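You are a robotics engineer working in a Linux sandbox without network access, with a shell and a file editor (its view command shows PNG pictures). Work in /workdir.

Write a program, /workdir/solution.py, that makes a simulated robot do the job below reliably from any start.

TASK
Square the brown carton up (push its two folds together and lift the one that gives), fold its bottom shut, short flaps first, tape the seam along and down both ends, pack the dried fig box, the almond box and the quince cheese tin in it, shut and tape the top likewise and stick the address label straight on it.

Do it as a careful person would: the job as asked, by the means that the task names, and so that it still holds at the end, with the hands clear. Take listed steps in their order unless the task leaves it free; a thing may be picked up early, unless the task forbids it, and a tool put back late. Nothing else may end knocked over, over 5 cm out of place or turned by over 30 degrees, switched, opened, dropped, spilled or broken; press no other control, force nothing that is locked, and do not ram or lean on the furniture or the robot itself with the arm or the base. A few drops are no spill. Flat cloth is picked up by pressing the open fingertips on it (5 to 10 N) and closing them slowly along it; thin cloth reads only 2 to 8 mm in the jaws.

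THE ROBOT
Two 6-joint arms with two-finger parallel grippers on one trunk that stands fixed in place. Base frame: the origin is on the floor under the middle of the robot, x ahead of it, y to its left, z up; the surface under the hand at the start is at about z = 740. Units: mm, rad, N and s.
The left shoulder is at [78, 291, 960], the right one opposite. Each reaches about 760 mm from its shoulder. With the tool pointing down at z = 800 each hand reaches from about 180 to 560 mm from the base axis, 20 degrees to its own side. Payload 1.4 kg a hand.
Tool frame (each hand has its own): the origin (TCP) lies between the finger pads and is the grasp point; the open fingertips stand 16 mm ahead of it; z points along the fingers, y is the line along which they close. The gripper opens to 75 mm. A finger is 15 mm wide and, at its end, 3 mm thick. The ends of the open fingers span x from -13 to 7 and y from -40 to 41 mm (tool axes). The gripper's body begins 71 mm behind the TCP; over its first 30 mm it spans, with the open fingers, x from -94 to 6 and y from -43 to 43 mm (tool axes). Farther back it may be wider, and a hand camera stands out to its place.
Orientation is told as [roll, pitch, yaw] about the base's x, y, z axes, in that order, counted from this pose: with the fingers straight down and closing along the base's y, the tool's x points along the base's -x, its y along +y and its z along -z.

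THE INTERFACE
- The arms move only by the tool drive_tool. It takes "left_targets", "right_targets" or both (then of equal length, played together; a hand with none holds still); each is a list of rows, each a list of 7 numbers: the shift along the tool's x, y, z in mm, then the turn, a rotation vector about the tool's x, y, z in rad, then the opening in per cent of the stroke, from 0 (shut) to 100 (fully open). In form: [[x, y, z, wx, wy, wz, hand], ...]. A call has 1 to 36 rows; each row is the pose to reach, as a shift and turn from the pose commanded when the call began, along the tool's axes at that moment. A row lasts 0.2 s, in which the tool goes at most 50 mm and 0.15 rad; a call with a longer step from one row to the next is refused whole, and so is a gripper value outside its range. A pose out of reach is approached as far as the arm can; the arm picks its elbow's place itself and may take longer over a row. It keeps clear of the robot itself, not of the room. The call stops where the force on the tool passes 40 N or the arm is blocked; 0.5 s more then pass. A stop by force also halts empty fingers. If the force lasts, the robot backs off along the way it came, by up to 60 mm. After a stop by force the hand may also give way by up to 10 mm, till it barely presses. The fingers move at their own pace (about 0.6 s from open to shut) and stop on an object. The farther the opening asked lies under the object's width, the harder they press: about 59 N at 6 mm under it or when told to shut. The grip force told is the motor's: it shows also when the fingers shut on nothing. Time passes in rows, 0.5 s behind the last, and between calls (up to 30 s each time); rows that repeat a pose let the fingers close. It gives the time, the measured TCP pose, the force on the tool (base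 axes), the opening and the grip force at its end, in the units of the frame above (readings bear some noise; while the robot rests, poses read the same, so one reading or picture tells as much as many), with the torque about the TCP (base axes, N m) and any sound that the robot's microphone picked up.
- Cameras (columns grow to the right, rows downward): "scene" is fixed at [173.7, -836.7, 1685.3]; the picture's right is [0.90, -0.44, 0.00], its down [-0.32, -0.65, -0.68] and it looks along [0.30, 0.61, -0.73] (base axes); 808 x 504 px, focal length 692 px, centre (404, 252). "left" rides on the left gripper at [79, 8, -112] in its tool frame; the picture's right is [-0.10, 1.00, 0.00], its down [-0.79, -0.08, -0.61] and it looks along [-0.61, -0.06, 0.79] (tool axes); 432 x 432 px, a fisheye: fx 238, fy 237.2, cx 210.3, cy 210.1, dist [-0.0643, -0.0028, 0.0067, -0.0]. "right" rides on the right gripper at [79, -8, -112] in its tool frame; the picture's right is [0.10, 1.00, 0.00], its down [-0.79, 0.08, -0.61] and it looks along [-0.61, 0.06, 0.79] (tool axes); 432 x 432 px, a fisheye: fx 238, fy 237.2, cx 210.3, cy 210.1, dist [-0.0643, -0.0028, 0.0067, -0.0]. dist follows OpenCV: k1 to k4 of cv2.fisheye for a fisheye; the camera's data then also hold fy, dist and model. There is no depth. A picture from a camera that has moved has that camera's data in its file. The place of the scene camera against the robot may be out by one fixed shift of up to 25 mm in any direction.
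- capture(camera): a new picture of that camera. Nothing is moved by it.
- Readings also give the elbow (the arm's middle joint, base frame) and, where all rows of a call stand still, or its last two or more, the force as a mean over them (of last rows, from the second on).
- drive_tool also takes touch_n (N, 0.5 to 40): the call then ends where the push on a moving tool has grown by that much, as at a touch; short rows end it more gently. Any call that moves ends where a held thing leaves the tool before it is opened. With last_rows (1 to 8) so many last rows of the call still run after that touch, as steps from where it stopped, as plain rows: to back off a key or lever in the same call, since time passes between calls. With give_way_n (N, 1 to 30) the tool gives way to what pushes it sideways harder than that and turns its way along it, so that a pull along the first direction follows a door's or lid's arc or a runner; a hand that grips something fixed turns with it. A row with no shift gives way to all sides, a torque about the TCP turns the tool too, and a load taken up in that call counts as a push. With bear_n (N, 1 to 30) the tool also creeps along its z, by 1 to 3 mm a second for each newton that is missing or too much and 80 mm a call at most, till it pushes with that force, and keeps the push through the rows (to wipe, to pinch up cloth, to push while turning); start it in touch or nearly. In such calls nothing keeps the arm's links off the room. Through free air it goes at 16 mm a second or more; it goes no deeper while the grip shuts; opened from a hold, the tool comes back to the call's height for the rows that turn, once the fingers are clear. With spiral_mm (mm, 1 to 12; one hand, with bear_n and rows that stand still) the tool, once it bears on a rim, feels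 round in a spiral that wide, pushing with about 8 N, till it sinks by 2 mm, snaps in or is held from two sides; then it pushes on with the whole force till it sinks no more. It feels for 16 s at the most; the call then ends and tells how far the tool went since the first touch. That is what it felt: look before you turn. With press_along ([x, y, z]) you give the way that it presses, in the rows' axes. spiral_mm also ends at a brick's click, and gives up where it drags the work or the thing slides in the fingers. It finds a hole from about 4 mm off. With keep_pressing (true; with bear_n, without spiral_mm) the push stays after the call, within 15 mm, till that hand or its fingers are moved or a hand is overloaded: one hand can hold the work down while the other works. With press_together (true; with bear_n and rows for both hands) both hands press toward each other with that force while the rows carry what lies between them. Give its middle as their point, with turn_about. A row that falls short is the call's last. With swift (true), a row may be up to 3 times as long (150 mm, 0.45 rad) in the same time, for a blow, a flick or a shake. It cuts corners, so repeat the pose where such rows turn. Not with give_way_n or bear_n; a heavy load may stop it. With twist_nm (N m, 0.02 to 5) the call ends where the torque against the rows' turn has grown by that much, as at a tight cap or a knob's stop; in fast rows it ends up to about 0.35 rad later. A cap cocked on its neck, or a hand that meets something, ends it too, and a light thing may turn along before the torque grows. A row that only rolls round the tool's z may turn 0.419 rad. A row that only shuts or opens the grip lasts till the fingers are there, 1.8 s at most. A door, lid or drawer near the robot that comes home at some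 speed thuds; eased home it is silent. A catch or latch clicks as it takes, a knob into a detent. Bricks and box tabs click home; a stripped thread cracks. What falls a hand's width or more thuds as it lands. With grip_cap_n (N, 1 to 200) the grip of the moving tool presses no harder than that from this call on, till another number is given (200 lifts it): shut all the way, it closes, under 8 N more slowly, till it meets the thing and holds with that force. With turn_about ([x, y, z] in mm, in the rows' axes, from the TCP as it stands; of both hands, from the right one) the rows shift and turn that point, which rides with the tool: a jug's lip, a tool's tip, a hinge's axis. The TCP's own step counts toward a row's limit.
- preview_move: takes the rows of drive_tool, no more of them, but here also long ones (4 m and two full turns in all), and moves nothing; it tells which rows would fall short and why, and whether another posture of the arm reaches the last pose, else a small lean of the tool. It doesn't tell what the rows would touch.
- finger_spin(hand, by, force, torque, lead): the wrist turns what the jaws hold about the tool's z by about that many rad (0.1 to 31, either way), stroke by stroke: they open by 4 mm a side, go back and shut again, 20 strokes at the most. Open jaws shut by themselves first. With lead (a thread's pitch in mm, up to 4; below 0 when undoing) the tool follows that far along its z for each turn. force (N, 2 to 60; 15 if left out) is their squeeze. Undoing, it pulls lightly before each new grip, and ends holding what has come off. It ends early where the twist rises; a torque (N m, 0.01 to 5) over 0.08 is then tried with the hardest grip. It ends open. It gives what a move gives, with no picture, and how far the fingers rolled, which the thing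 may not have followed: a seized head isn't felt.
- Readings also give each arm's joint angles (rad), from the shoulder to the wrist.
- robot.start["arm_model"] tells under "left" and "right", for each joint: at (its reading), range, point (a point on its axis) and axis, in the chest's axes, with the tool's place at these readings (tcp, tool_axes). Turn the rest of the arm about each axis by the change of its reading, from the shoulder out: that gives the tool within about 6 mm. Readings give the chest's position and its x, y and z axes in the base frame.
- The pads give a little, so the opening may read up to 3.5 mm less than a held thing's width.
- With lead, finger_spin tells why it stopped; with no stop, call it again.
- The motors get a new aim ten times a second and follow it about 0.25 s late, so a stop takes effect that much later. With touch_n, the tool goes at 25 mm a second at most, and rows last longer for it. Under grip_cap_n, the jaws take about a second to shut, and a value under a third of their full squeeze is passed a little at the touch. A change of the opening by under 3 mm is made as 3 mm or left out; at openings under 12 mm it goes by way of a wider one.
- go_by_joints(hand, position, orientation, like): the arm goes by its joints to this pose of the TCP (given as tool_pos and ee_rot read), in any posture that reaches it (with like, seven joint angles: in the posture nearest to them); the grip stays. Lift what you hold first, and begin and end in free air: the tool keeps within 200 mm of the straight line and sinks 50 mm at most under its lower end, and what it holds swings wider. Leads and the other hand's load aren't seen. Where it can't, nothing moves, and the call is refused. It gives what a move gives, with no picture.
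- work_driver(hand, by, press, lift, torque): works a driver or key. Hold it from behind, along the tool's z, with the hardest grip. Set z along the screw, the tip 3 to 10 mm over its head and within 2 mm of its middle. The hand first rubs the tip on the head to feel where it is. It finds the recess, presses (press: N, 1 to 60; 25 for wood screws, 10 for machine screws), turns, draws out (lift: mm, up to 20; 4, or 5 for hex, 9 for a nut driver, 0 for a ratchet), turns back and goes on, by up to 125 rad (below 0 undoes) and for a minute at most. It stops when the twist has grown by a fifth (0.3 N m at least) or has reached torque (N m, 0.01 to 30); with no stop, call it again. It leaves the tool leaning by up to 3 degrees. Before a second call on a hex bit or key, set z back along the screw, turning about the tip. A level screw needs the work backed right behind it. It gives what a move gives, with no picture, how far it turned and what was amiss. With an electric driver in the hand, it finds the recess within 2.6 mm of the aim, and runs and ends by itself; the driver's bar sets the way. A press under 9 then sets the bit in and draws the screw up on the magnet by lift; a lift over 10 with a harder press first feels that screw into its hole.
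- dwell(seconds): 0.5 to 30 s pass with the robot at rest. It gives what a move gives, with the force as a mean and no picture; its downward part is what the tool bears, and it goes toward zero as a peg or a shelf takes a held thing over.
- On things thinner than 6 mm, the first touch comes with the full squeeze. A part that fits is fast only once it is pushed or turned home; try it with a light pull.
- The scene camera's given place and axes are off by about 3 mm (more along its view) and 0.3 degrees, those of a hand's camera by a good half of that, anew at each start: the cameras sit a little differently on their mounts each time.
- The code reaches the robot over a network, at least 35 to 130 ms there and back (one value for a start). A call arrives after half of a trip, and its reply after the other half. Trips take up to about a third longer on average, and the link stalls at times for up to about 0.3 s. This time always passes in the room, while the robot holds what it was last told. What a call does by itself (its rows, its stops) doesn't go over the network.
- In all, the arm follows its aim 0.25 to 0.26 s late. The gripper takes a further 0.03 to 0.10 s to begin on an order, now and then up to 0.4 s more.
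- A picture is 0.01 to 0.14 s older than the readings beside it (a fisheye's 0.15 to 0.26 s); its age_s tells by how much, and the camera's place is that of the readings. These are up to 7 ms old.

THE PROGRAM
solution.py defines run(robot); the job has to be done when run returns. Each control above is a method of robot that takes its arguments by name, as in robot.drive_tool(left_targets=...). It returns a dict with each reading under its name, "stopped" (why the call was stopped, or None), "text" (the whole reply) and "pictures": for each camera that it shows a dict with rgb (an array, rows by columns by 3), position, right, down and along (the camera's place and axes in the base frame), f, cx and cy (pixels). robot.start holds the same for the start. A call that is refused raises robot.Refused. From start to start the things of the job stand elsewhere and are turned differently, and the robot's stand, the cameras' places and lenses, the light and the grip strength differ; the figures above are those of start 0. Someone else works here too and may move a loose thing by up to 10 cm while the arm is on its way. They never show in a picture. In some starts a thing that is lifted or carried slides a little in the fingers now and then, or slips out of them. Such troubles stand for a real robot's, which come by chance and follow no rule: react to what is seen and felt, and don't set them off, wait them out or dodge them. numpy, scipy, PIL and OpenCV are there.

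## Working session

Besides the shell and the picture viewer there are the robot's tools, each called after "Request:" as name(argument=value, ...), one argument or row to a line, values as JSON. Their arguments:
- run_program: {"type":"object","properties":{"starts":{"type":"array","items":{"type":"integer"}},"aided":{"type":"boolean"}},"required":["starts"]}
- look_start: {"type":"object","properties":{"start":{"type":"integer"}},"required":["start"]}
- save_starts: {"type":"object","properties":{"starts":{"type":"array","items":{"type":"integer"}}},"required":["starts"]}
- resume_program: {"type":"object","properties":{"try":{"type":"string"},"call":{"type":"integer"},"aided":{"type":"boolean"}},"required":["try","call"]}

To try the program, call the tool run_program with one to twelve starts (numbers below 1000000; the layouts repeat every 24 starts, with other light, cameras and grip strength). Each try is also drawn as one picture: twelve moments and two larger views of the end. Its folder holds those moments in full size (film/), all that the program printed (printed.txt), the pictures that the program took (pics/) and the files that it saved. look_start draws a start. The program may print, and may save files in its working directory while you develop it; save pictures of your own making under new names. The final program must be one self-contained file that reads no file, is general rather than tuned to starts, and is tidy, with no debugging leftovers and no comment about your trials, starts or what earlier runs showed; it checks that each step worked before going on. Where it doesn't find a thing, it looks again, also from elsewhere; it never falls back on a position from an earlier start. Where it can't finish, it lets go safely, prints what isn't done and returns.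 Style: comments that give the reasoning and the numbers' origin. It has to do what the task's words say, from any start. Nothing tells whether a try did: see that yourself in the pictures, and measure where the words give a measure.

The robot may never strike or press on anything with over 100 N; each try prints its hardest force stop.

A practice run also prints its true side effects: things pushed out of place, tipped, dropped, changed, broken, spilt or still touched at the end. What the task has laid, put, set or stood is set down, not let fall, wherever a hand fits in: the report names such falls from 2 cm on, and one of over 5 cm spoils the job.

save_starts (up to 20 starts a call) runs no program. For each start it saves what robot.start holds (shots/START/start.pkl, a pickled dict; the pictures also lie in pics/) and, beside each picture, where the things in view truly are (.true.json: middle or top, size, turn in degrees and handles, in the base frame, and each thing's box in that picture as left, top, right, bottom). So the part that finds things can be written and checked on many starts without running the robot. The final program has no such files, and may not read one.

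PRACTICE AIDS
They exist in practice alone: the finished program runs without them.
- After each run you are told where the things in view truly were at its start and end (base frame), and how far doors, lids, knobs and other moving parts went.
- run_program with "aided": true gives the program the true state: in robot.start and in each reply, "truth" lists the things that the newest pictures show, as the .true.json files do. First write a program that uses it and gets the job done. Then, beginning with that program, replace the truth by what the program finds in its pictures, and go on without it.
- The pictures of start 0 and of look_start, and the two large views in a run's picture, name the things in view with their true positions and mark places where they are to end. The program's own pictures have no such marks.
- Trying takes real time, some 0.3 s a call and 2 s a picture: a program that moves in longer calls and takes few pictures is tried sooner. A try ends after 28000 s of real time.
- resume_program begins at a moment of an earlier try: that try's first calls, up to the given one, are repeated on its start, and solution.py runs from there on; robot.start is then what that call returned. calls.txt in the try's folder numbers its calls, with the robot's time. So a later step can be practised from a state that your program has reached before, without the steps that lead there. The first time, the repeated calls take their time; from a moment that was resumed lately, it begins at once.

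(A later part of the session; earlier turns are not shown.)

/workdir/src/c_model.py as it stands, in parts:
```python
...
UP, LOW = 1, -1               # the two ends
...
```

Request:
run_program(
  starts=[0,4,6,7],
  aided=true,
)

```text
start 0: the program ran to its end; ended at 550 s after 264 calls; force stops 0; side effects: none; picture: runs/060_start0/film.png
truly, at the start (base frame, mm): dried fig box middle [366.0, 179.0, 758.0], turned -112.0 degrees; brown carton inside top [440.0, -5.0, 818.0], turned -90.0 degrees; almond box middle [435.0, 340.0, 757.0], turned -50.0 degrees; quince cheese tin middle [385.0, -335.0, 762.0], turned -90.0 degrees; address label middle [595.0, 250.0, 815.0], turned -90.0 degrees; brown carton back bottom flap middle [396.0, -155.0, 751.0], turned to 0.0 degrees (shut 90.0, open 0.0); brown carton right bottom flap middle [400.0, -185.0, 744.0], turned to -0.0 degrees (shut 90.0, open 0.0); brown carton front bottom flap middle [396.0, -5.0, 742.0], turned to 0.0 degrees (shut 90.0, open 0.0); brown carton left bottom flap middle [400.0, 25.0, 748.0], turned to 0.0 degrees (shut 90.0, open 0.0); brown carton back wall middle [490.0, -155.0, 751.0], turned to 178.0 degrees (shut 90.0, open 0.0); brown carton right wall middle [490.0, -185.0, 744.0], turned to 2.0 degrees (shut 90.0, open 0.0); brown carton left wall middle [490.0, 25.0, 748.0], turned to 2.0 degrees (shut 90.0, open 0.0); brown carton back top flap middle [584.0, -155.0, 751.0], turned to 0.0 degrees (shut 90.0, open 0.0); brown carton right top flap middle [580.0, -185.0, 744.0], turned to -0.0 degrees (shut 90.0, open 0.0); brown carton front top flap middle [584.0, -5.0, 742.0], turned to 0.0 degrees (shut 90.0, open 0.0); brown carton left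 top flap middle [580.0, 25.0, 748.0], turned to 0.0 degrees (shut 90.0, open 0.0)
truly, at the end (base frame, mm): brown carton middle [357.0, -73.0, 871.0], turned -85.0 degrees; dried fig box middle [384.0, 237.0, 758.0], turned -10.0 degrees; brown carton inside top [434.0, -67.0, 921.0], turned -85.0 degrees; almond box middle [435.0, 340.0, 757.0], turned -50.0 degrees; quince cheese tin middle [364.0, -410.0, 762.0], turned 10.0 degrees; address label middle [595.0, 250.0, 815.0], turned -90.0 degrees; brown carton left bottom flap middle [427.0, -2.0, 919.0], turned to 97.0 degrees (shut 90.0, open 0.0); brown carton back bottom flap middle [520.0, -67.0, 964.0], turned to -13.4 degrees (shut 90.0, open 0.0); brown carton left wall middle [426.0, 36.0, 871.0], turned to 87.4 degrees (shut 90.0, open 0.0); brown carton back wall middle [511.0, -68.0, 871.0], turned to 92.6 degrees (shut 90.0, open 0.0); brown carton front bottom flap middle [357.0, -73.0, 965.0], turned to -1.0 degrees (shut 90.0, open 0.0); brown carton right wall middle [443.0, -177.0, 871.0], turned to 87.4 degrees (shut 90.0, open 0.0); brown carton right bottom flap middle [441.0, -139.0, 919.0], turned to 96.1 degrees (shut 90.0, open 0.0); brown carton back top flap middle [511.0, -68.0, 778.0], turned to 0.6 degrees (shut 90.0, open 0.0); brown carton right top flap middle [443.0, -178.0, 782.0], turned to -1.2 degrees (shut 90.0, open 0.0); label feeder middle [621.0, 250.0, 777.0], turned -90.0 degrees
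truly, parts that move: brown carton back bottom flap turns from 90 (shut) to 0 (open) degrees: 0 at the start, -31.4 to 1.6 on the way, -13.4 at the end; brown carton right bottom flap turns from 90 (shut) to 0 (open) degrees: -0 at the start, -0 to 158 on the way, 96.1 at the end; brown carton front bottom flap turns from 90 (shut) to 0 (open) degrees: 0 at the start, -3.5 to 1.8 on the way, -1 at the end; brown carton left bottom flap turns from 90 (shut) to 0 (open) degrees: 0 at the start, 0 to 159.2 on the way, 97 at the end; brown carton back wall turns from 90 (shut) to 0 (open) degrees: 178 at the start, 46.9 to 178 on the way, 92.6 at the end; brown carton right wall turns from 90 (shut) to 0 (open) degrees: 2 at the start, 2 to 133.1 on the way, 87.4 at the end; brown carton left wall turns from 90 (shut) to 0 (open) degrees: 2 at the start, 2 to 133.1 on the way, 87.4 at the end; brown carton back top flap turns from 90 (shut) to 0 (open) degrees: 0 at the start, 0 to 12.7 on the way, 0.6 at the end

start 4: the program ran to its end; ended at 457 s after 228 calls; force stops 0; side effects: none; picture: runs/060_start4/film.png
truly, at the start (base frame, mm): dried fig box middle [434.0, 231.0, 758.0], turned 115.0 degrees; brown carton inside top [345.0, 7.0, 818.0], turned -105.0 degrees; almond box middle [365.0, 349.0, 757.0], turned 23.0 degrees; quince cheese tin middle [297.0, -309.0, 762.0], turned -113.0 degrees; address label middle [572.0, 267.0, 815.0], turned -70.0 degrees; brown carton back wall middle [355.0, -151.0, 751.0], turned to 178.0 degrees (shut 90.0, open 0.0); brown carton back bottom flap middle [264.0, -127.0, 751.0], turned to 0.0 degrees (shut 90.0, open 0.0); brown carton right wall middle [347.0, -180.0, 744.0], turned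 to 2.0 degrees (shut 90.0, open 0.0); brown carton right bottom flap middle [260.0, -157.0, 744.0], turned to -0.0 degrees (shut 90.0, open 0.0); brown carton back top flap middle [446.0, -175.0, 751.0], turned to 0.0 degrees (shut 90.0, open 0.0); brown carton right top flap middle [434.0, -203.0, 744.0], turned to -0.0 degrees (shut 90.0, open 0.0); brown carton front bottom flap middle [302.0, 18.0, 742.0], turned to 0.0 degrees (shut 90.0, open 0.0); brown carton left wall middle [401.0, 23.0, 748.0], turned to 2.0 degrees (shut 90.0, open 0.0); brown carton left bottom flap middle [314.0, 46.0, 748.0], turned to 0.0 degrees (shut 90.0, open 0.0); brown carton front top flap middle [484.0, -30.0, 742.0], turned to 0.0 degrees (shut 90.0, open 0.0); brown carton left top flap middle [488.0, 0.0, 748.0], turned to 0.0 degrees (shut 90.0, open 0.0)
truly, at the end (base frame, mm): brown carton middle [382.0, -76.0, 871.0], turned -82.0 degrees; dried fig box middle [306.0, 243.0, 758.0], turned 166.0 degrees; brown carton inside top [458.0, -66.0, 921.0], turned -82.0 degrees; almond box middle [365.0, 349.0, 757.0], turned 23.0 degrees; quince cheese tin middle [310.0, -404.0, 762.0], turned -39.0 degrees; brown carton right bottom flap middle [469.0, -137.0, 921.0], turned to 94.0 degrees (shut 90.0, open 0.0); brown carton right wall middle [473.0, -175.0, 871.0], turned to 87.4 degrees (shut 90.0, open 0.0); brown carton front bottom flap middle [383.0, -76.0, 965.0], turned to 1.4 degrees (shut 90.0, open 0.0); brown carton back bottom flap middle [540.0, -61.0, 965.0], turned to -8.5 degrees (shut 90.0, open 0.0); brown carton back wall middle [535.0, -62.0, 871.0], turned to 92.6 degrees (shut 90.0, open 0.0); brown carton right top flap middle [473.0, -176.0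, 782.0], turned to -0.7 degrees (shut 90.0, open 0.0); brown carton left bottom flap middle [444.0, 37.0, 961.0], turned to 0.0 degrees (shut 90.0, open 0.0); brown carton front top flap middle [382.0, -76.0, 778.0], turned to -0.2 degrees (shut 90.0, open 0.0); brown carton left wall middle [444.0, 37.0, 871.0], turned to 87.4 degrees (shut 90.0, open 0.0); brown carton back top flap middle [534.0, -62.0, 778.0], turned to 1.0 degrees (shut 90.0, open 0.0); brown carton left top flap middle [444.0, 37.0, 782.0], turned to 0.0 degrees (shut 90.0, open 0.0)
truly, parts that move: brown carton back wall turns from 90 (shut) to 0 (open) degrees: 178 at the start, 46.7 to 178 on the way, 92.6 at the end; brown carton back bottom flap turns from 90 (shut) to 0 (open) degrees: 0 at the start, -13.4 to 3.5 on the way, -8.5 at the end; brown carton right wall turns from 90 (shut) to 0 (open) degrees: 2 at the start, 2 to 133.3 on the way, 87.4 at the end; brown carton right bottom flap turns from 90 (shut) to 0 (open) degrees: -0 at the start, -0 to 149.6 on the way, 94 at the end; brown carton back top flap turns from 90 (shut) to 0 (open) degrees: 0 at the start, 0 to 1.4 on the way, 1 at the end; brown carton right top flap turns from 90 (shut) to 0 (open) degrees: -0 at the start, -0.7 to -0 on the way, -0.7 at the end; brown carton front bottom flap turns from 90 (shut) to 0 (open) degrees: 0 at the start, -2.7 to 2.3 on the way, 1.4 at the end; brown carton left wall turns from 90 (shut) to 0 (open) degrees: 2 at the start, 2 to 133.3 on the way, 87.4 at the end

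start 6: the program ran to its end; ended at 341 s after 178 calls; force stops 0; side effects: none; picture: runs/060_start6/film.png
truly, at the start (base frame, mm): dried fig box middle [353.0, 113.0, 758.0], turned -84.0 degrees; brown carton inside top [440.0, -55.0, 818.0], turned -90.0 degrees; almond box middle [417.0, 288.0, 757.0], turned -80.0 degrees; quince cheese tin middle [385.0, -385.0, 762.0], turned -90.0 degrees; address label middle [595.0, 200.0, 815.0], turned -90.0 degrees; brown carton back bottom flap middle [396.0, -205.0, 751.0], turned to 0.0 degrees (shut 90.0, open 0.0); brown carton right bottom flap middle [400.0, -235.0, 744.0], turned to -0.0 degrees (shut 90.0, open 0.0); brown carton back wall middle [490.0, -205.0, 751.0], turned to 178.0 degrees (shut 90.0, open 0.0); brown carton front bottom flap middle [396.0, -55.0, 742.0], turned to 0.0 degrees (shut 90.0, open 0.0); brown carton right wall middle [490.0, -235.0, 744.0], turned to 2.0 degrees (shut 90.0, open 0.0); brown carton left bottom flap middle [400.0, -25.0, 748.0], turned to 0.0 degrees (shut 90.0, open 0.0); brown carton left wall middle [490.0, -25.0, 748.0], turned to 2.0 degrees (shut 90.0, open 0.0); brown carton back top flap middle [584.0, -205.0, 751.0], turned to 0.0 degrees (shut 90.0, open 0.0); brown carton right top flap middle [580.0, -235.0, 744.0], turned to -0.0 degrees (shut 90.0, open 0.0); label feeder middle [621.0, 200.0, 777.0], turned -90.0 degrees; brown carton front top flap middle [584.0, -55.0, 742.0], turned to 0.0 degrees (shut 90.0, open 0.0)
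truly, at the end (base frame, mm): brown carton middle [365.0, -50.0, 871.0], turned -80.0 degrees; dried fig box middle [389.0, 407.0, 758.0], turned 19.0 degrees; brown carton inside top [440.0, -38.0, 921.0], turned -80.0 degrees; quince cheese tin middle [385.0, -461.0, 762.0], turned 62.0 degrees; address label middle [595.0, 200.0, 815.0], turned -90.0 degrees; brown carton right bottom flap middle [460.0, -141.0, 956.0], turned to 30.3 degrees (shut 90.0, open 0.0); brown carton right wall middle [459.0, -160.0, 871.0], turned to 77.0 degrees (shut 90.0, open 0.0); brown carton back bottom flap middle [526.0, -57.0, 964.0], turned to -12.0 degrees (shut 90.0, open 0.0); brown carton front bottom flap middle [365.0, -50.0, 965.0], turned to -0.3 degrees (shut 90.0, open 0.0); brown carton back wall middle [518.0, -59.0, 871.0], turned to 103.0 degrees (shut 90.0, open 0.0); brown carton right top flap middle [459.0, -161.0, 781.0], turned to -1.4 degrees (shut 90.0, open 0.0); brown carton left bottom flap middle [424.0, 51.0, 961.0], turned to -0.0 degrees (shut 90.0, open 0.0); brown carton back top flap middle [515.0, -59.0, 778.0], turned to 4.7 degrees (shut 90.0, open 0.0); brown carton left wall middle [424.0, 51.0, 871.0], turned to 77.0 degrees (shut 90.0, open 0.0); brown carton front top flap middle [365.0, -50.0, 778.0], turned to 0.3 degrees (shut 90.0, open 0.0); brown carton left top flap middle [424.0, 51.0, 781.0], turned to 0.0 degrees (shut 90.0, open 0.0)
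truly, parts that move: brown carton back bottom flap turns from 90 (shut) to 0 (open) degrees: 0 at the start, -29.2 to 2.9 on the way, -12 at the end; brown carton right bottom flap turns from 90 (shut) to 0 (open) degrees: -0 at the start, -0 to 60.3 on the way, 30.3 at the end; brown carton back wall turns from 90 (shut) to 0 (open) degrees: 178 at the start, 45.1 to 178 on the way, 103 at the end; brown carton front bottom flap turns from 90 (shut) to 0 (open) degrees: 0 at the start, -1.6 to 0.2 on the way, -0.3 at the end; brown carton right wall turns from 90 (shut) to 0 (open) degrees: 2 at the start, 2 to 134.9 on the way, 77 at the end; brown carton left bottom flap turns from 90 (shut) to 0 (open) degrees: 0 at the start, 0 to 0 on the way, -0 at the end; brown carton left wall turns from 90 (shut) to 0 (open) degrees: 2 at the start, 2 to 134.9 on the way, 77 at the end; brown carton back top flap turns from 90 (shut) to 0 (open) degrees: 0 at the start, 0 to 18.2 on the way, 4.7 at the end

start 7: the program ran to its end; ended at 480 s after 216 calls; force stops 0; side effects: none; picture: runs/060_start7/film.png
truly, at the start (base frame, mm): brown carton middle [426.0, 23.0, 742.0], turned -96.0 degrees; dried fig box middle [354.0, 251.0, 758.0], turned -103.0 degrees; brown carton inside top [377.0, 29.0, 818.0], turned -96.0 degrees; almond box middle [325.0, 392.0, 757.0], turned -41.0 degrees; quince cheese tin middle [341.0, -250.0, 762.0], turned -82.0 degrees; address label middle [542.0, 301.0, 815.0], turned -115.0 degrees; brown carton back bottom flap middle [317.0, -116.0, 751.0], turned to 0.0 degrees (shut 90.0, open 0.0); brown carton right bottom flap middle [318.0, -146.0, 744.0], turned to -0.0 degrees (shut 90.0, open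 0.0); brown carton back wall middle [411.0, -126.0, 751.0], turned to 178.0 degrees (shut 90.0, open 0.0); brown carton right wall middle [407.0, -156.0, 744.0], turned to 2.0 degrees (shut 90.0, open 0.0); brown carton front bottom flap middle [333.0, 33.0, 742.0], turned to 0.0 degrees (shut 90.0, open 0.0); brown carton left bottom flap middle [340.0, 63.0, 748.0], turned to 0.0 degrees (shut 90.0, open 0.0); label feeder middle [566.0, 291.0, 777.0], turned -115.0 degrees; brown carton left wall middle [429.0, 53.0, 748.0], turned to 2.0 degrees (shut 90.0, open 0.0); brown carton back top flap middle [504.0, -135.0, 751.0], turned to 0.0 degrees (shut 90.0, open 0.0); brown carton right top flap middle [497.0, -165.0, 744.0], turned to -0.0 degrees (shut 90.0, open 0.0)
truly, at the end (base frame, mm): brown carton middle [380.0, -81.0, 871.0], turned -83.0 degrees; dried fig box middle [354.0, 251.0, 758.0], turned -103.0 degrees; almond box middle [325.0, 392.0, 757.0], turned -41.0 degrees; quince cheese tin middle [347.0, -411.0, 762.0], turned -2.0 degrees; address label middle [542.0, 301.0, 815.0], turned -115.0 degrees; brown carton left bottom flap middle [444.0, 8.0, 890.0], turned to 150.0 degrees (shut 90.0, open 0.0); brown carton front bottom flap middle [379.0, -82.0, 965.0], turned to -1.3 degrees (shut 90.0, open 0.0); brown carton left wall middle [444.0, 27.0, 871.0], turned to 84.9 degrees (shut 90.0, open 0.0); brown carton back bottom flap middle [540.0, -75.0, 965.0], turned to -9.6 degrees (shut 90.0, open 0.0); brown carton right bottom flap middle [468.0, -154.0, 945.0], turned to 54.5 degrees (shut 90.0, open 0.0); brown carton back wall middle [533.0, -76.0, 871.0], turned to 95.1 degrees (shut 90.0, open 0.0); brown carton right wall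 middle [470.0, -185.0, 871.0], turned to 84.9 degrees (shut 90.0, open 0.0); brown carton left top flap middle [444.0, 27.0, 781.0], turned to 0.0 degrees (shut 90.0, open 0.0); brown carton front top flap middle [380.0, -81.0, 778.0], turned to 0.2 degrees (shut 90.0, open 0.0); brown carton back top flap middle [530.0, -76.0, 778.0], turned to 4.4 degrees (shut 90.0, open 0.0); brown carton right top flap middle [469.0, -185.0, 781.0], turned to -1.2 degrees (shut 90.0, open 0.0)
truly, parts that move: brown carton back bottom flap turns from 90 (shut) to 0 (open) degrees: 0 at the start, -25.6 to 1.7 on the way, -9.6 at the end; brown carton right bottom flap turns from 90 (shut) to 0 (open) degrees: -0 at the start, -0 to 88.8 on the way, 54.5 at the end; brown carton back wall turns from 90 (shut) to 0 (open) degrees: 178 at the start, 45.7 to 178 on the way, 95.1 at the end; brown carton right wall turns from 90 (shut) to 0 (open) degrees: 2 at the start, 2 to 134.3 on the way, 84.9 at the end; brown carton front bottom flap turns from 90 (shut) to 0 (open) degrees: 0 at the start, -2.4 to 2.3 on the way, -1.3 at the end; brown carton left bottom flap turns from 90 (shut) to 0 (open) degrees: 0 at the start, 0 to 157.7 on the way, 150 at the end; brown carton left wall turns from 90 (shut) to 0 (open) degrees: 2 at the start, 2 to 134.3 on the way, 84.9 at the end; brown carton back top flap turns from 90 (shut) to 0 (open) degrees: 0 at the start, 0 to 17.7 on the way, 4.4 at the end
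```

```bash
cd /workdir && cut -c1-170 runs/060_start0/log.txt
```

```text
survey  t=0 #0
   gauge [ 2. -1. -0.] carton carton@[492 -81] 0 table x>310 y -720..560 fig@[365 178]68 almond@[438 339]-49 tin@[ 387 -336]-0 label@[591 246]-0 gun@[ 549 -401]10 leaflet
== mark survey call 47 t=74 cpu 8
park_gun  t=74 #47
   choose r 1.00 (([-95 -28  -6] R))
   choose r 1.00 (gun@[ 435 -604]20)
  take right gun ([-95 -28  -6] R) t=74 #47
     [#51] gun@[ 550 -402]10 err [ 0.2 -1.9 -0.7] -0.2
  put right gun@[ 435 -604]20 t=91 #54
set_aside almond .. t=100 #61
   choose l 1.00 (almond@[438 339]-49)
set_aside tin .. t=100 #61
   choose r 1.00 (tin@[ 387 -336]60 ([ 1  0 22] R))
   choose r 1.00 (tin@[ 365 -410]160)
  take right tin ([ 1  0 22] R) t=100 #61
     [#65] tin@[ 388 -335]60 err [ 1.2  1.  -0.4] -0.0
  put right tin@[ 365 -410]160 t=113 #68
set_aside fig .. t=124 #75
   choose l 1.00 (fig@[365 178]68 ([ 1  0 18] R))
   choose l 1.00 (fig@[390 235]169)
  take left fig ([ 1  0 18] R) t=124 #75
     [#80] fig@[371 181]67 err [ 3.   2.7 -0.5] -0.6
  put left fig@[390 235]169 t=137 #83
drag_flat carton@[ 470 -120] t=148 #90
   choose l 1.00 ([-45 -25   6] -60d 24d)
   choose r 1.00 ([  0 -25   6] -90d 0d)
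     [#94 r] c=[492 -79 746] yaw 0.1 skew 2 tilt 90 UP n0 l0 f0 r0 m121 s0.99 | err [1 2 0] [0.2 0.1 0.1] sk0 0 ? 0 0
     [#99 r] c=[ 469 -116  747] yaw 1.5 skew 2 tilt 90 UP n0 l0 f0 r0 m126 s1.00 | err [1 2 1] [0.1 0.1 0. ] sk0 -0 0 0 0
square  t=163 #99
   choose l 1.00 (40d)
   choose r 1.00 (35d 0d)
     [#102 r] c=[ 466 -118  746] yaw 1.4 skew 2 tilt 90 UP n0 l0 f0 r0 m118 s0.91 | err [-3  0 -1] [-0.2  0.3 -0.1] sk-0 -0 0 0 0
     [#106 l] c=[ 470 -119  747] yaw 1.6 skew 2 tilt 90 UP n0 l0 f0 r0 m178 s0.93 | err [ 1 -1  0] [-0.5 -0.1  0.1] sk-0 -0 0 0 0
     [#118 l] NO FIT | true c=[ 472 -117  746] yaw -0.4 skew 2 tilt 90 UP n-0 l0 f-1 r1 LOW n0 l0 f0 r?
     [#118 l] NO FIT | true c=[ 472 -117  746] yaw -0.4 skew 2 tilt 90 UP n-0 l0 f-1 r1 LOW n0 l0 f0 r?
     [#118 l] NO FIT | true c=[ 472 -117  746] yaw -0.4 skew 2 tilt 90 UP n-0 l0 f-1 r1 LOW n0 l0 f0 r?
     [#118 l] c=[ 466 -121  748] yaw -0.0 skew 2 tilt 90 UP n0 l0 f0 r0 m158 s0.75 | err [-7 -2  2] [-0.1 -0.5  0.3] sk0 0 -0 1 -1
  !!RETRY the carton does not stay square
   choose l 1.00 (40d)
   choose r 1.00 (35d 0d)
     [#121 r] c=[ 470 -119  746] yaw -0.4 skew 2 tilt 90 UP n0 l0 f0 r0 m113 s0.90 | err [-3 -1  0] [-0.3  0.3 -0. ] sk0 0 -0 1 -1
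     [#125 l] c=[ 474 -119  747] yaw -0.3 skew 2 tilt 90 UP n0 l0 f0 r0 m174 s0.94 | err [ 1 -1  1] [-0.5 -0.1 -0. ] sk-0 0 -0 1 -1
     [#137 l] c=[474 -63 817] yaw -0.7 skew 78 tilt 90 UP n2 l1 f1 r0 m138 s0.65 | err [-2 -1  0] [ 0.  -0.1  0.1] sk1 2 1 -1 -1
     [#137 l] NO FIT | true c=[474 -60 816] yaw -0.8 skew 76 tilt 90 UP n-0 l0 f2 r2 LOW n1 l? f0 r-0
     [#137 l] NO FIT | true c=[474 -60 816] yaw -0.8 skew 76 tilt 90 UP n-0 l0 f2 r2 LOW n1 l? f0 r-0
     [#137 l] NO FIT | true c=[474 -60 816] yaw -0.8 skew 76 tilt 90 UP n-0 l0 f2 r2 LOW n1 l? f0 r-0
stand_up [442 -80] 7d t=254 #137
   choose l 1.00 (1 25d 58d 40)
   choose r -125.00 (-1 20d 52d 40)
     [#141 l] c=[473 -60 818] yaw -0.8 skew 78 tilt 90 UP n2 l0 f1 r2 m91 s0.73 | err [-3  1  1] [ 0.1  0.5 -0. ] sk1 2 0 -1 1
     [#149 l] c=[442 -82 871] yaw 6.4 skew 76 UP n-0 l-1 f2 r0 m40 s0.56 | err [-2 -7  0] [ 0.1  0.4 -1.9] sk5 0 -1 6 -1
== mark open call 149 t=279 cpu 14
shift_open ([442 -80] 7d) 30 t=279 #149
crease right right t=279 #149
   choose r 1.00 (14d 6d 1 -25)
     [#153 r] c=[447 -75 872] yaw 8.0 skew 72 UP n1 l-1 f-1 r-0 m163 s0.77 | err [4 0 1] [-0.1  0.3 -0.2] sk1 1 -1 2 -1
  !!RETRY the right flap does not fold
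shift_open ([442 -80] 7d) 30 t=303 #160
crease right right t=303 #160
   choose r 1.00 (14d 6d 1 -25)
     [#163 r] NO FIT | true c=[464 -52 871] yaw 4.7 skew 74 UP n-0 l0 f-13 r31 LOW n-1 l? f2 r-2
  view right [447 -75 872] [-1 -1  1] 350 t=305 #163
     choose r 1.00 (0d 0d 0d 1)
     [#167 r] c=[466 -55 871] yaw 4.3 skew 75 UP n0 l2 f-8 r33 m279 s0.79 | err [ 0 -2  0] [-0.7  0.4 -0.5] sk1 0 1 6 2
  !!RETRY the carton keeps being moved
shift_open ([442 -80] 7d) 30 t=315 #167
   choose l 1.00 (near 1 52d)
   choose r 1.00 (near -1 52d)
     [#172 l] c=[470 -58 870] yaw 4.7 skew 76 UP n1 l1 f-8 r31 m128 s0.73 | err [ 4 -5 -2] [-0. -0. -0.] sk2 1 1 5 0
     [#179 l] c=[445 -79 870] yaw 7.6 skew 76 UP n3 l-1 f-8 r31 m118 s0.66 | err [ 4 -7 -1] [-0.   0.  -0.2] sk2 2 -1 5 0
crease right right t=337 #179
   choose r 0.98 (14d 0d -1 0)
     [#183 r] c=[445 -70 871] yaw 7.6 skew 74 UP n0 l-0 f-14 r31 m178 s0.77 | err [3 2 0] [-0.   0.1 -0.1] sk0 0 -1 -1 1
  !!RETRY the right flap does not fold
shift_open ([442 -80] 7d) 30 t=360 #190
crease right right t=360 #190
   choose r 1.00 (14d 6d 1 0)
     [#194 r] c=[459 -50 870] yaw 7.3 skew 79 UP n0 l1 f-15 r36 m241 s0.89 | err [ 3  0 -2] [-0.4  0.4 -0.7] sk1 0 1 -1 -0
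  !!RETRY the carton keeps being moved
shift_open ([442 -80] 7d) 30 t=368 #194
   choose l 1.00 (near 1 52d)
   choose r 0.90 (near -1 52d)
     [#198 l] c=[459 -55 870] yaw 7.6 skew 79 UP n2 l-0 f-14 r36 m118 s0.69 | err [ 3 -5 -2] [-0.   0.1 -0.3] sk1 2 -1 -1 -0
     [#205 l] c=[444 -80 870] yaw 7.5 skew 79 UP n3 l-0 f-15 r36 m124 s0.72 | err [ 3 -6 -1] [-0.1  0.1 -0.4] sk2 2 -1 -1 1
overbend right right t=388 #205
   choose r 0.81 (12d -40)
     [#209 r] c=[445 -75 871] yaw 7.8 skew 79 UP n2 l-2 f-12 r37 m171 s0.78 | err [ 4 -1 -1] [-0.1 -0.4 -0.2] sk1 1 -2 1 1
   STOP #211 stopped in row 5 (right hand): the held thing left the tool; the commanded pose is now the measured one
     [#215 r] c=[453 -71 871] yaw 4.6 skew 83 UP n1 l-1 f-14 r111 m127 s0.77 | err [3 0 0] [-0.   0.1  0.4] sk-1 -1 -1 0 -47
shift_open ([442 -80] 7d) 30 t=425 #215
crease left left t=425 #215
   choose l 1.00 (14d -18d 1 25)
     [#220 l] c=[455 -70 871] yaw 4.2 skew 83 UP n2 l-1 f-14 r111 m193 s0.72 | err [4 1 0] [-0.2  0.3 -0. ] sk-0 1 -1 -1 -47
  !!RETRY the left flap does not fold
shift_open ([442 -80] 7d) 30 t=440 #223
crease left left t=440 #223
   choose l 1.00 (14d -18d 1 25)
     [#226 l] c=[455 -70 872] yaw 4.2 skew 83 UP n2 l0 f-14 r111 m223 s0.76 | err [5 1 1] [-0.3  0.1  0.3] sk-0 1 -1 -1 -46
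     [#234 l] c=[450 -74 871] yaw 1.6 skew 88 UP n-3 l51 f-14 r115 m248 s0.77 | err [ 3 -1  0] [0.1 0.  0. ] sk0 -1 0 -1 19
overbend left left t=456 #234
   choose l 0.46 (16d -35)
     [#237 l] c=[450 -74 871] yaw 1.3 skew 87 UP n-2 l54 f-14 r115 m174 s0.78 | err [ 3 -2  0] [-0.2  0.1 -0.3] sk-0 -0 4 -1 19
     [#242 l] c=[445 -69 871] yaw -2.2 skew 88 UP n-2 l75 f-15 r115 m111 s0.74 | err [ 3 -1  0] [-0.2 -0.  -0.7] sk0 -1 -22 -1 18
  !!RETRY the left flap does not stay down
shift_open ([442 -80] 7d) 30 t=493 #243
   choose l 1.00 (near 1 52d)
   choose r 1.00 (near -1 40d)
     [#246 l] c=[445 -71 870] yaw -1.9 skew 88 UP n-3 l76 f-14 r115 m130 s0.61 | err [ 3 -3 -2] [ 0.1 -0.2 -0.4] sk1 -2 -21 -1 19
     [#253 l] c=[443 -80 870] yaw 6.6 skew 88 UP n-3 l76 f-15 r115 m146 s0.68 | err [ 3 -3 -1] [-0.1 -0.1 -0.2] sk0 -2 -21 -1 18
overbend left left t=509 #253
   choose l 0.48 (16d -40)
     [#256 l] c=[444 -77 872] yaw 6.9 skew 87 UP n-1 l72 f-14 r115 m151 s0.71 | err [4 0 0] [-0.3  0.1 -0. ] sk-0 0 -25 -1 18
     [#261 l] c=[440 -71 872] yaw 3.8 skew 88 UP n-2 l105 f-15 r115 m120 s0.74 | err [4 0 1] [-0.2 -0.2 -0.7] sk0 -1 8 -1 18
== mark bshort call 261 t=544 cpu 24
shift_open ([442 -80] 7d) 20 t=544 #261
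bend_long far t=544 #261
   choose l 0.23 (1 80d 85 75d)
   choose r -333.33 (-1 60d 70 85d)
     [#264 l] c=[435 -72 870] yaw 3.7 skew 89 UP n0 l105 f87 r115 m57 s0.70 | err [-1 -1 -2] [ 0.3  0.  -0.8] sk2 1 8 100 19
  !!RETRY the carton keeps being moved
shift_open ([442 -80] 7d) 20 t=550 #264
bend_long far t=550 #264
   choose l -3.09 (1 75d 85 85d)
   choose r -333.33 (-1 60d 70 85d)
    ~~~~~~~~^^^^^^^^^^^^^^^^^^^^^^^^^^^^^^^^^^^^^^^^
  File "solution.py", line 592, in come
    self.travel(hand, way)
    ~~~~~~~~~~~^^^^^^^^^^^
  File "solution.py", line 575, in travel
    raise GiveUp(f'the {hand} arm cannot reach {np.round(way[0])}')
<run_path>.GiveUp: the left arm cannot reach [429.  64. 930.]

END t=550 calls 264 cpu 25
```

```bash
cd /workdir && cat > dev/L <<'E'
#!/bin/bash
# L run [from-pattern] : compact log
f=/workdir/runs/$1/log.txt
awk -v p="${2:-survey}" '$0~p{s=1} s' $f | grep -vE '^ *choose . (1.00|-125|-333)|^shift_open' | sed -E 's/ tilt 90//; s/ +/ /g; s/ LOW.*//; s/\[ /[/g' | cut -c1-${3:-150}
E
chmod +x dev/L; for s in 4 6 7; do echo "######## $s"; dev/L 060_start$s '^(drag_flat|square)'; done
```

```text
######## 4
drag_flat carton@[470 -120] t=143 #89
 [#93 r] c=[354 -82 744] yaw -15.1 skew 2 UP n0 l0 f0 r0 m110 s0.85 | err [-1 2 -2] [0.4 -0.1 -0.3] sk-0 0 0 0 0
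 [#98 r] c=[467 -115 745] yaw -4.8 skew 2 UP n0 l0 f0 r0 m143 s0.98 | err [-1 0 -1] [0.4 -0. -0.5] sk0 -0 0 0 0
square t=160 #98
 [#101 r] c=[462 -118 744] yaw -4.8 skew 2 UP n0 l0 f0 r0 m116 s0.87 | err [-6 -3 -2] [-0.4 0.4 -0.5] sk-0 -0 0 0 0
 [#105 l] c=[465 -119 746] yaw -4.7 skew 2 UP n0 l0 f0 r0 m138 s0.77 | err [-3 -4 -1] [-0.3 0.1 -0.4] sk0 -0 0 0 0
 [#117 l] NO FIT | true c=[489 -108 746] yaw -6.2 skew 2 UP n0 l0 f-0 r0
 [#117 l] c=[479 -30 809] yaw -6.2 skew 57 UP n0 l0 f1 r0 m93 s0.56 | err [8 83 63] [0.1 -0.3 0. ] sk55 0 0 1 -0
 [#117 l] NO FIT | true c=[489 -108 746] yaw -6.2 skew 2 UP n0 l0 f-0 r0
 [#117 l] c=[464 -117 747] yaw -6.2 skew 2 UP n0 l0 f0 r0 m140 s0.73 | err [-6 -4 1] [-0. -0.2 -0. ] sk-0 -0 0 0 -0
 !!RETRY the carton does not stay square
 [#120 r] c=[464 -119 745] yaw -6.7 skew 2 UP n0 l0 f0 r0 m109 s0.85 | err [-7 -6 -1] [-0.3 0.4 -0.4] sk0 -0 0 0 -0
 [#124 l] c=[465 -116 747] yaw -6.5 skew 2 tilt 91 UP n0 l0 f0 r0 m141 s0.77 | err [-6 -3 0] [-0.3 -0.6 -0.3] sk0 -0 0 0 -0
 [#136 l] c=[474 -60 817] yaw -6.5 skew 77 UP n2 l2 f1 r-0 m139 s0.70 | err [-4 -3 1] [0.3 -0.2 0.1] sk1 1 2 -1 -2
 [#136 l] NO FIT | true c=[497 -51 816] yaw -6.5 skew 76 UP n0 l0 f2 r2
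 [#136 l] NO FIT | true c=[497 -51 816] yaw -6.5 skew 76 UP n0 l0 f2 r2
 [#136 l] NO FIT | true c=[497 -51 816] yaw -6.5 skew 76 UP n0 l0 f2 r2
stand_up [442 -80] 7d t=252 #136
 [#140 l] c=[479 -62 818] yaw -6.6 skew 76 tilt 89 UP n1 l1 f2 r1 m93 s0.72 | err [0 -5 1] [0. 0.5 -0.1] sk-0 1 1 0 -0
 [#148 l] c=[441 -82 871] yaw 6.7 skew 76 UP n-0 l0 f-2 r-0 m42 s0.54 | err [1 -12 0] [-0.2 0.2 -2.1] sk5 -1 0 1 -1
== mark open call 148 t=277 cpu 15
crease right right t=277 #148
 [#152 r] c=[442 -72 870] yaw 7.4 skew 72 UP n0 l0 f-1 r2 m154 s0.72 | err [2 -2 -1] [0.1 -0. -1.3] sk1 0 0 2 1
 [#160 r] NO FIT | true c=[482 -66 871] yaw 4.0 skew 87 UP n0 l0 f-9 r44
 view right [442 -72 870] [-1 -1 1] 350 t=301 #160
 [#164 r] NO FIT | true c=[482 -66 871] yaw 4.0 skew 87 UP n0 l0 f-9 r44
 view right [442 -72 870] [-1 0 1] 350 t=310 #164
 [#169 r] c=[462 -89 873] yaw 2.6 skew 73 UP n0 l0 f-4 r36 m156 s0.60 | err [-2 -17 1] [0.8 0.1 -1.4] sk-14 -0 0 5 -8
 !!RETRY the right flap does not stay down
crease right right t=324 #169
 [#172 r] NO FIT | true c=[482 -66 871] yaw 4.0 skew 87 UP n0 l0 f-9 r44
 view right [462 -89 873] [-1 -1 1] 350 t=330 #172
 [#176 r] NO FIT | true c=[482 -66 871] yaw 4.0 skew 87 UP n0 l0 f-9 r44
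 view right [462 -89 873] [-1 0 1] 350 t=340 #176
 [#181 r] c=[463 -88 872] yaw 3.4 skew 74 UP n1 l1 f-6 r30 m136 s0.56 | err [-1 -16 0] [0.8 0.1 -0.6] sk-13 0 1 3 -14
 !!RETRY the right flap does not fold
crease right right t=367 #187
 [#190 r] c=[466 -70 871] yaw 3.3 skew 85 UP n0 l1 f-8 r47 m190 s0.66 | err [2 -1 -1] [-0.2 0.5 -1. ] sk-0 0 1 1 3
 [#198 r] c=[470 -65 870] yaw 2.3 skew 85 UP n1 l-0 f-8 r52 m219 s0.73 | err [1 0 -1] [0. 0.4 -1.1] sk0 0 -0 0 1
overbend right right t=383 #198
 choose r 0.77 (8d -30)
 [#201 r] c=[470 -66 871] yaw 2.5 skew 85 UP n1 l-1 f-10 r52 m170 s0.75 | err [2 -1 -1] [0.2 0.1 -0.9] sk0 0 -1 -1 1
 STOP #203 stopped in row 6 (right hand): the held thing left the tool; the commanded pose is now the measured one
 [#207 r] c=[470 -67 870] yaw 3.6 skew 87 UP n1 l1 f-11 r33 m130 s0.77 | err [0 -1 -1] [0.5 0.5 -0.4] sk-0 0 1 -2 -75
 !!RETRY the right flap does not stay down
 choose r 0.96 (near -1 52d)
 [#213 l] c=[472 -70 870] yaw 3.2 skew 86 UP n3 l-0 f-10 r32 m105 s0.63 | err [2 -4 -1] [-0.1 0.3 -0.7] sk-1 3 -0 -1 -75
 [#220 l] c=[442 -81 872] yaw 6.6 skew 88 UP n3 l-1 f-9 r31 m101 s0.61 | err [2 -6 0] [-0.2 0.1 -1.2] sk1 1 -1 -1 -63
crease right right t=439 #220
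 [#224 r] c=[441 -76 869] yaw 6.8 skew 88 UP n2 l-1 f-8 r94 m194 s0.71 | err [1 -1 -2] [0.1 0.3 -1. ] sk0 1 -1 0 -0
 !!RETRY the carton keeps being moved
overbend right right t=449 #224
 choose r 0.79 (4d -40)
 [#227 r] c=[439 -76 871] yaw 7.5 skew 87 UP n2 l1 f-10 r48 m167 s0.72 | err [-1 -1 0] [0.4 0.7 -0.3] sk0 0 1 -1 -46
 !!RETRY the carton keeps being moved
 ~^^^
 File "solution.py", line 2493, in <lambda>
 ('bshort',lambda g:[fold_short(g,w,STOOD) for w in('right','left')]),('blong',lambda g:[fold_long(g,w,BOTTOM) for w in('far','near')]),
 ~~~~~~~~~~^^^^^^^^^^^
 File "solution.py", line 632, in tries
 raise GiveUp(str(last))
<run_path>.GiveUp: the carton keeps being moved

END t=457 calls 228 cpu 26
######## 6
drag_flat carton@[470 -160] t=156 #90
 [#94 r] c=[493 -128 745] yaw 0.6 skew 2 UP n0 l0 f0 r0 m103 s0.85 | err [1 0 -1] [0.3 0.2 0.6] sk0 0 ? 0 0
 [#99 r] c=[470 -157 745] yaw -0.0 skew 2 UP n0 l0 f0 r0 m110 s0.87 | err [1 1 -1] [0.2 0.2 0.5] sk-0 -0 0 0 0
square t=173 #99
 [#102 r] c=[468 -156 746] yaw -0.3 skew 2 UP n0 l0 f0 r0 m116 s0.90 | err [0 1 0] [0.2 0.2 0.2] sk-0 -0 0 0 0
 [#106 l] c=[468 -158 746] yaw -0.3 skew 2 UP n0 l0 f0 r0 m164 s0.88 | err [-1 -1 0] [-0.6 -0.2 0.3] sk-0 -0 0 0 0
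 [#118 l] c=[470 -100 817] yaw -0.4 skew 79 UP n0 l2 f-0 r0 m154 s0.74 | err [-1 -2 0] [0.1 -0.3 0.6] sk1 0 2 -2 -1
 [#118 l] NO FIT | true c=[470 -99 817] yaw -1.0 skew 79 UP n-0 l-0 f2 r2
 [#118 l] NO FIT | true c=[470 -99 817] yaw -1.0 skew 79 UP n-0 l-0 f2 r2
 [#118 l] NO FIT | true c=[470 -99 817] yaw -1.0 skew 79 UP n-0 l-0 f2 r2
stand_up [442 -80] 7d t=223 #118
 [#122 l] c=[471 -101 818] yaw -0.5 skew 79 UP n0 l1 f2 r1 m134 s0.90 | err [-1 -3 0] [-0.4 0.2 0.5] sk1 0 1 1 -0
 [#130 l] c=[442 -80 870] yaw 6.1 skew 78 UP n-2 l-1 f-1 r-0 m70 s0.67 | err [-3 -14 -1] [-0.2 0.2 -1.5] sk8 -2 -1 4 -2
== mark open call 130 t=249 cpu 14
crease right right t=249 #130
 [#134 r] c=[450 -65 871] yaw 5.9 skew 72 UP n0 l-1 f-3 r1 m147 s0.71 | err [6 1 -1] [-0.4 0.5 -1.7] sk2 0 -1 2 -1
 !!RETRY the right flap does not fold
crease right right t=275 #141
 [#144 r] NO FIT | true c=[461 -59 871] yaw 9.2 skew 78 UP n0 l-0 f-12 r30
 view right [450 -65 871] [-1 -1 1] 350 t=277 #144
 [#148 r] c=[464 -59 872] yaw 8.9 skew 78 UP n1 l1 f-9 r30 m235 s0.76 | err [1 -2 1] [-0. -0.1 -0.3] sk1 0 1 3 0
 !!RETRY the carton keeps being moved
 choose r 0.00 (near -1 52d)
 [#152 l] c=[464 -63 870] yaw 9.6 skew 78 UP n-0 l-0 f-12 r30 m140 s0.81 | err [2 -5 -1] [-0.1 -0.2 0.3] sk1 -0 -0 -0 -0
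 [#159 l] c=[443 -81 871] yaw 7.3 skew 79 UP n2 l-1 f-13 r30 m138 s0.79 | err [2 -7 0] [0. -0.2 0.1] sk2 2 -1 -1 -0
crease right right t=306 #159
 [#163 r] c=[444 -74 870] yaw 7.5 skew 78 UP n-0 l-0 f-13 r31 m160 s0.70 | err [2 0 -1] [-0. 0.1 0.3] sk0 0 -0 -1 0
 !!RETRY the right flap does not fold
crease right right t=323 #166
 [#169 r] c=[444 -69 870] yaw 8.5 skew 77 UP n-0 l-0 f-13 r31 m160 s0.71 | err [3 0 -1] [0.1 0. 0.5] sk0 0 -0 -1 0
 !!RETRY the right flap does not fold
crease right right t=332 #172
 [#175 r] c=[445 -60 871] yaw 9.2 skew 77 UP n0 l0 f-13 r31 m166 s0.74 | err [2 0 -1] [0.2 0.1 0.5] sk0 0 0 -1 1
 !!RETRY the right flap does not fold
 ~^^^
 File "solution.py", line 2493, in <lambda>
 ('bshort',lambda g:[fold_short(g,w,STOOD) for w in('right','left')]),('blong',lambda g:[fold_long(g,w,BOTTOM) for w in('far','near')]),
 ~~~~~~~~~~^^^^^^^^^^^
 File "solution.py", line 632, in tries
 raise GiveUp(str(last))
<run_path>.GiveUp: the right flap does not fold

END t=341 calls 178 cpu 19
######## 7
drag_flat carton@[470 -120] t=124 #75
 [#78 r] c=[411 -48 746] yaw -5.6 skew 2 UP n0 l0 f0 r0 m125 s0.99 | err [-1 1 -1] [0.6 0.1 0.3] sk0 0 0 0 0
 [#83 r] c=[465 -117 745] yaw -0.8 skew 2 UP n0 l0 f0 r0 m144 s0.99 | err [-1 1 -1] [0.4 0.2 0.3] sk0 -0 ? 0 0
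square t=138 #83
 [#86 r] c=[461 -120 745] yaw -0.9 skew 2 UP n0 l0 f0 r0 m114 s0.88 | err [-5 -1 -2] [-0.3 0.5 0.2] sk0 -0 0 0 0
 [#90 l] c=[466 -120 745] yaw -0.9 skew 2 UP n0 l0 f0 r0 m168 s0.93 | err [0 -1 -1] [-0.3 -0. 0.1] sk-0 -0 0 0 0
 [#102 l] c=[477 -4 818] yaw -0.8 skew 78 UP n2 l0 f1 r-0 m96 s0.55 | err [9 114 71] [0.1 -0. 1.5] sk76 2 0 2 -1
 [#102 l] c=[476 -26 809] yaw -0.9 skew 59 UP n2 l0 f2 r-0 m107 s0.67 | err [8 92 63] [-0.1 0. 1.4] sk57 2 0 3 -1
 [#102 l] c=[560 -48 793] yaw 0.5 skew 39 UP n-1 l-1 f2 r1 m117 s0.50 | err [92 70 46] [-0.3 -0.4 2.8] sk37 -1 -1 3 0
 [#102 l] c=[461 -120 747] yaw -2.2 skew 2 tilt 91 UP n0 l0 f0 r0 m145 s0.70 | err [-7 -2 0] [-0. -0.6 0.1] sk-0 0 0 1 -1
 !!RETRY the carton does not stay square
 [#105 r] c=[463 -119 745] yaw -2.0 skew 2 UP n0 l0 f0 r0 m114 s0.89 | err [-5 -1 -1] [-0.4 0.4 0.3] sk0 0 0 1 -1
 [#109 l] c=[466 -117 747] yaw -2.1 skew 2 UP n0 l0 f0 r0 m164 s0.89 | err [-2 1 1] [-0.2 0.3 0.2] sk0 0 0 1 -1
 [#121 l] c=[468 -57 817] yaw -2.4 skew 79 UP n2 l1 f2 r-0 m151 s0.74 | err [-3 2 0] [-0.1 -0.1 -0.1] sk1 2 1 0 -2
 [#121 l] NO FIT | true c=[477 -60 817] yaw -2.4 skew 78 UP n-0 l-0 f2 r2
 [#121 l] NO FIT | true c=[477 -60 817] yaw -2.4 skew 78 UP n-0 l-0 f2 r2
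 [#121 l] NO FIT | true c=[477 -60 817] yaw -2.4 skew 78 UP n-0 l-0 f2 r2
stand_up [442 -80] 7d t=229 #121
 [#125 l] c=[470 -58 817] yaw -2.3 skew 79 UP n0 l1 f2 r1 m100 s0.83 | err [-1 1 0] [-0.3 0.2 0.1] sk1 0 1 1 -1
 [#133 l] c=[444 -79 871] yaw 6.4 skew 79 UP n-0 l-0 f1 r0 m45 s0.62 | err [-3 -7 -1] [0. -0. -1.7] sk8 -0 -0 5 -1
== mark open call 133 t=254 cpu 15
crease right right t=254 #133
 [#137 r] c=[451 -72 872] yaw 7.7 skew 72 UP n1 l0 f-1 r-0 m143 s0.74 | err [4 -1 1] [-0.2 -0. -0.4] sk1 1 0 3 -2
 !!RETRY the right flap does not fold
crease right right t=279 #144
 [#147 r] NO FIT | true c=[466 -63 871] yaw 9.1 skew 79 UP n0 l-0 f-10 r30
 view right [451 -72 872] [-1 -1 1] 350 t=281 #147
 [#151 r] c=[460 -63 870] yaw 8.7 skew 79 UP n2 l2 f-5 r39 m279 s0.78 | err [0 -1 -1] [-0.3 -0.1 -0.4] sk0 2 2 4 9
 !!RETRY the carton keeps being moved
overbend right right t=292 #151
 choose r 0.79 (12d -40)
 [#155 r] c=[462 -60 870] yaw 8.4 skew 78 UP n0 l-0 f-8 r34 m170 s0.75 | err [3 0 -1] [0.3 -0.1 -0.2] sk0 0 -0 1 1
 [#160 r] c=[485 -55 871] yaw -0.7 skew 79 UP n-2 l-3 f-7 r93 m91 s0.57 | err [3 -8 0] [0.1 -0.1 1.6] sk-8 -2 -3 2 38
 [#164 l] c=[483 -45 870] yaw -1.7 skew 84 UP n3 l-1 f-8 r93 m110 s0.82 | err [2 -1 -1] [0. 0.3 0.7] sk-2 3 -1 2 38
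 [#171 l] c=[443 -81 871] yaw 7.8 skew 84 UP n2 l-0 f-10 r93 m112 s0.85 | err [2 -2 -1] [-0.2 0.4 0.2] sk-1 1 -0 0 38
crease left left t=348 #171
 [#174 l] c=[443 -81 871] yaw 7.6 skew 85 UP n2 l-1 f-11 r94 m203 s0.73 | err [2 -2 -1] [-0.3 0.3 -0. ] sk-0 1 -1 -1 39
 [#182 l] c=[441 -80 871] yaw 6.5 skew 87 UP n-1 l51 f-11 r94 m206 s0.64 | err [1 -3 0] [-0.3 0.2 -0.3] sk0 1 -0 -1 39
overbend left left t=366 #182
 choose l 0.62 (16d -35)
 [#185 l] c=[443 -79 871] yaw 6.6 skew 87 UP n-1 l54 f-11 r94 m147 s0.72 | err [4 -1 0] [-0.2 -0.1 -0.2] sk0 1 2 -2 39
 [#190 l] c=[447 -80 871] yaw 7.8 skew 87 UP n0 l75 f-11 r94 m119 s0.72 | err [3 -2 -1] [-0.1 0. 0.3] sk-0 2 -44 -1 40
 !!RETRY the left flap does not stay down
overbend left left t=403 #191
 choose l 0.56 (16d -35)
 [#194 l] c=[447 -79 871] yaw 7.6 skew 87 UP n-0 l75 f-11 r94 m132 s0.66 | err [3 -1 0] [-0.2 -0.1 0.1] sk-0 1 -45 -2 40
 [#199 l] c=[450 -77 871] yaw 6.8 skew 86 UP n1 l75 f-11 r95 m112 s0.70 | err [3 -1 -1] [-0.2 0.1 0.4] sk-1 3 -43 -1 40
 !!RETRY the left flap does not stay down
overbend left left t=437 #200
 choose l 0.48 (16d -30)
 [#203 l] c=[450 -78 871] yaw 6.4 skew 87 UP n0 l75 f-12 r95 m126 s0.63 | err [3 -2 -1] [-0.1 -0.1 0. ] sk-0 2 -43 -2 41
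 [#208 l] c=[454 -79 871] yaw 7.0 skew 85 UP n-0 l66 f-11 r95 m113 s0.71 | err [3 -1 -1] [-0.2 0. 0. ] sk-0 1 -84 -2 40
 !!RETRY the left flap does not stay down
overbend left left t=471 #209
 choose l 0.48 (16d -35)
 [#212 l] c=[454 -79 871] yaw 6.7 skew 85 UP n-1 l2 f-10 r94 m116 s0.60 | err [3 -1 0] [-0.2 -0.1 -0.3] sk1 0 -148 -1 40
 !!RETRY the carton keeps being moved
crease left left t=475 #213
 choose l 0.99 (14d -12d 1 0)
 [#216 l] c=[452 -79 871] yaw 7.0 skew 85 UP n-0 l106 f-11 r94 m244 s0.73 | err [2 -2 0] [-0.4 0.2 0. ] sk-0 1 -44 -1 40
 !!RETRY the carton keeps being moved
 ~^^^
 File "solution.py", line 2493, in <lambda>
 ('bshort',lambda g:[fold_short(g,w,STOOD) for w in('right','left')]),('blong',lambda g:[fold_long(g,w,BOTTOM) for w in('far','near')]),
 ~~~~~~~~~~^^^^^^^^^^^
 File "solution.py", line 632, in tries
 raise GiveUp(str(last))
<run_path>.GiveUp: the carton keeps being moved

END t=480 calls 216 cpu 23
```

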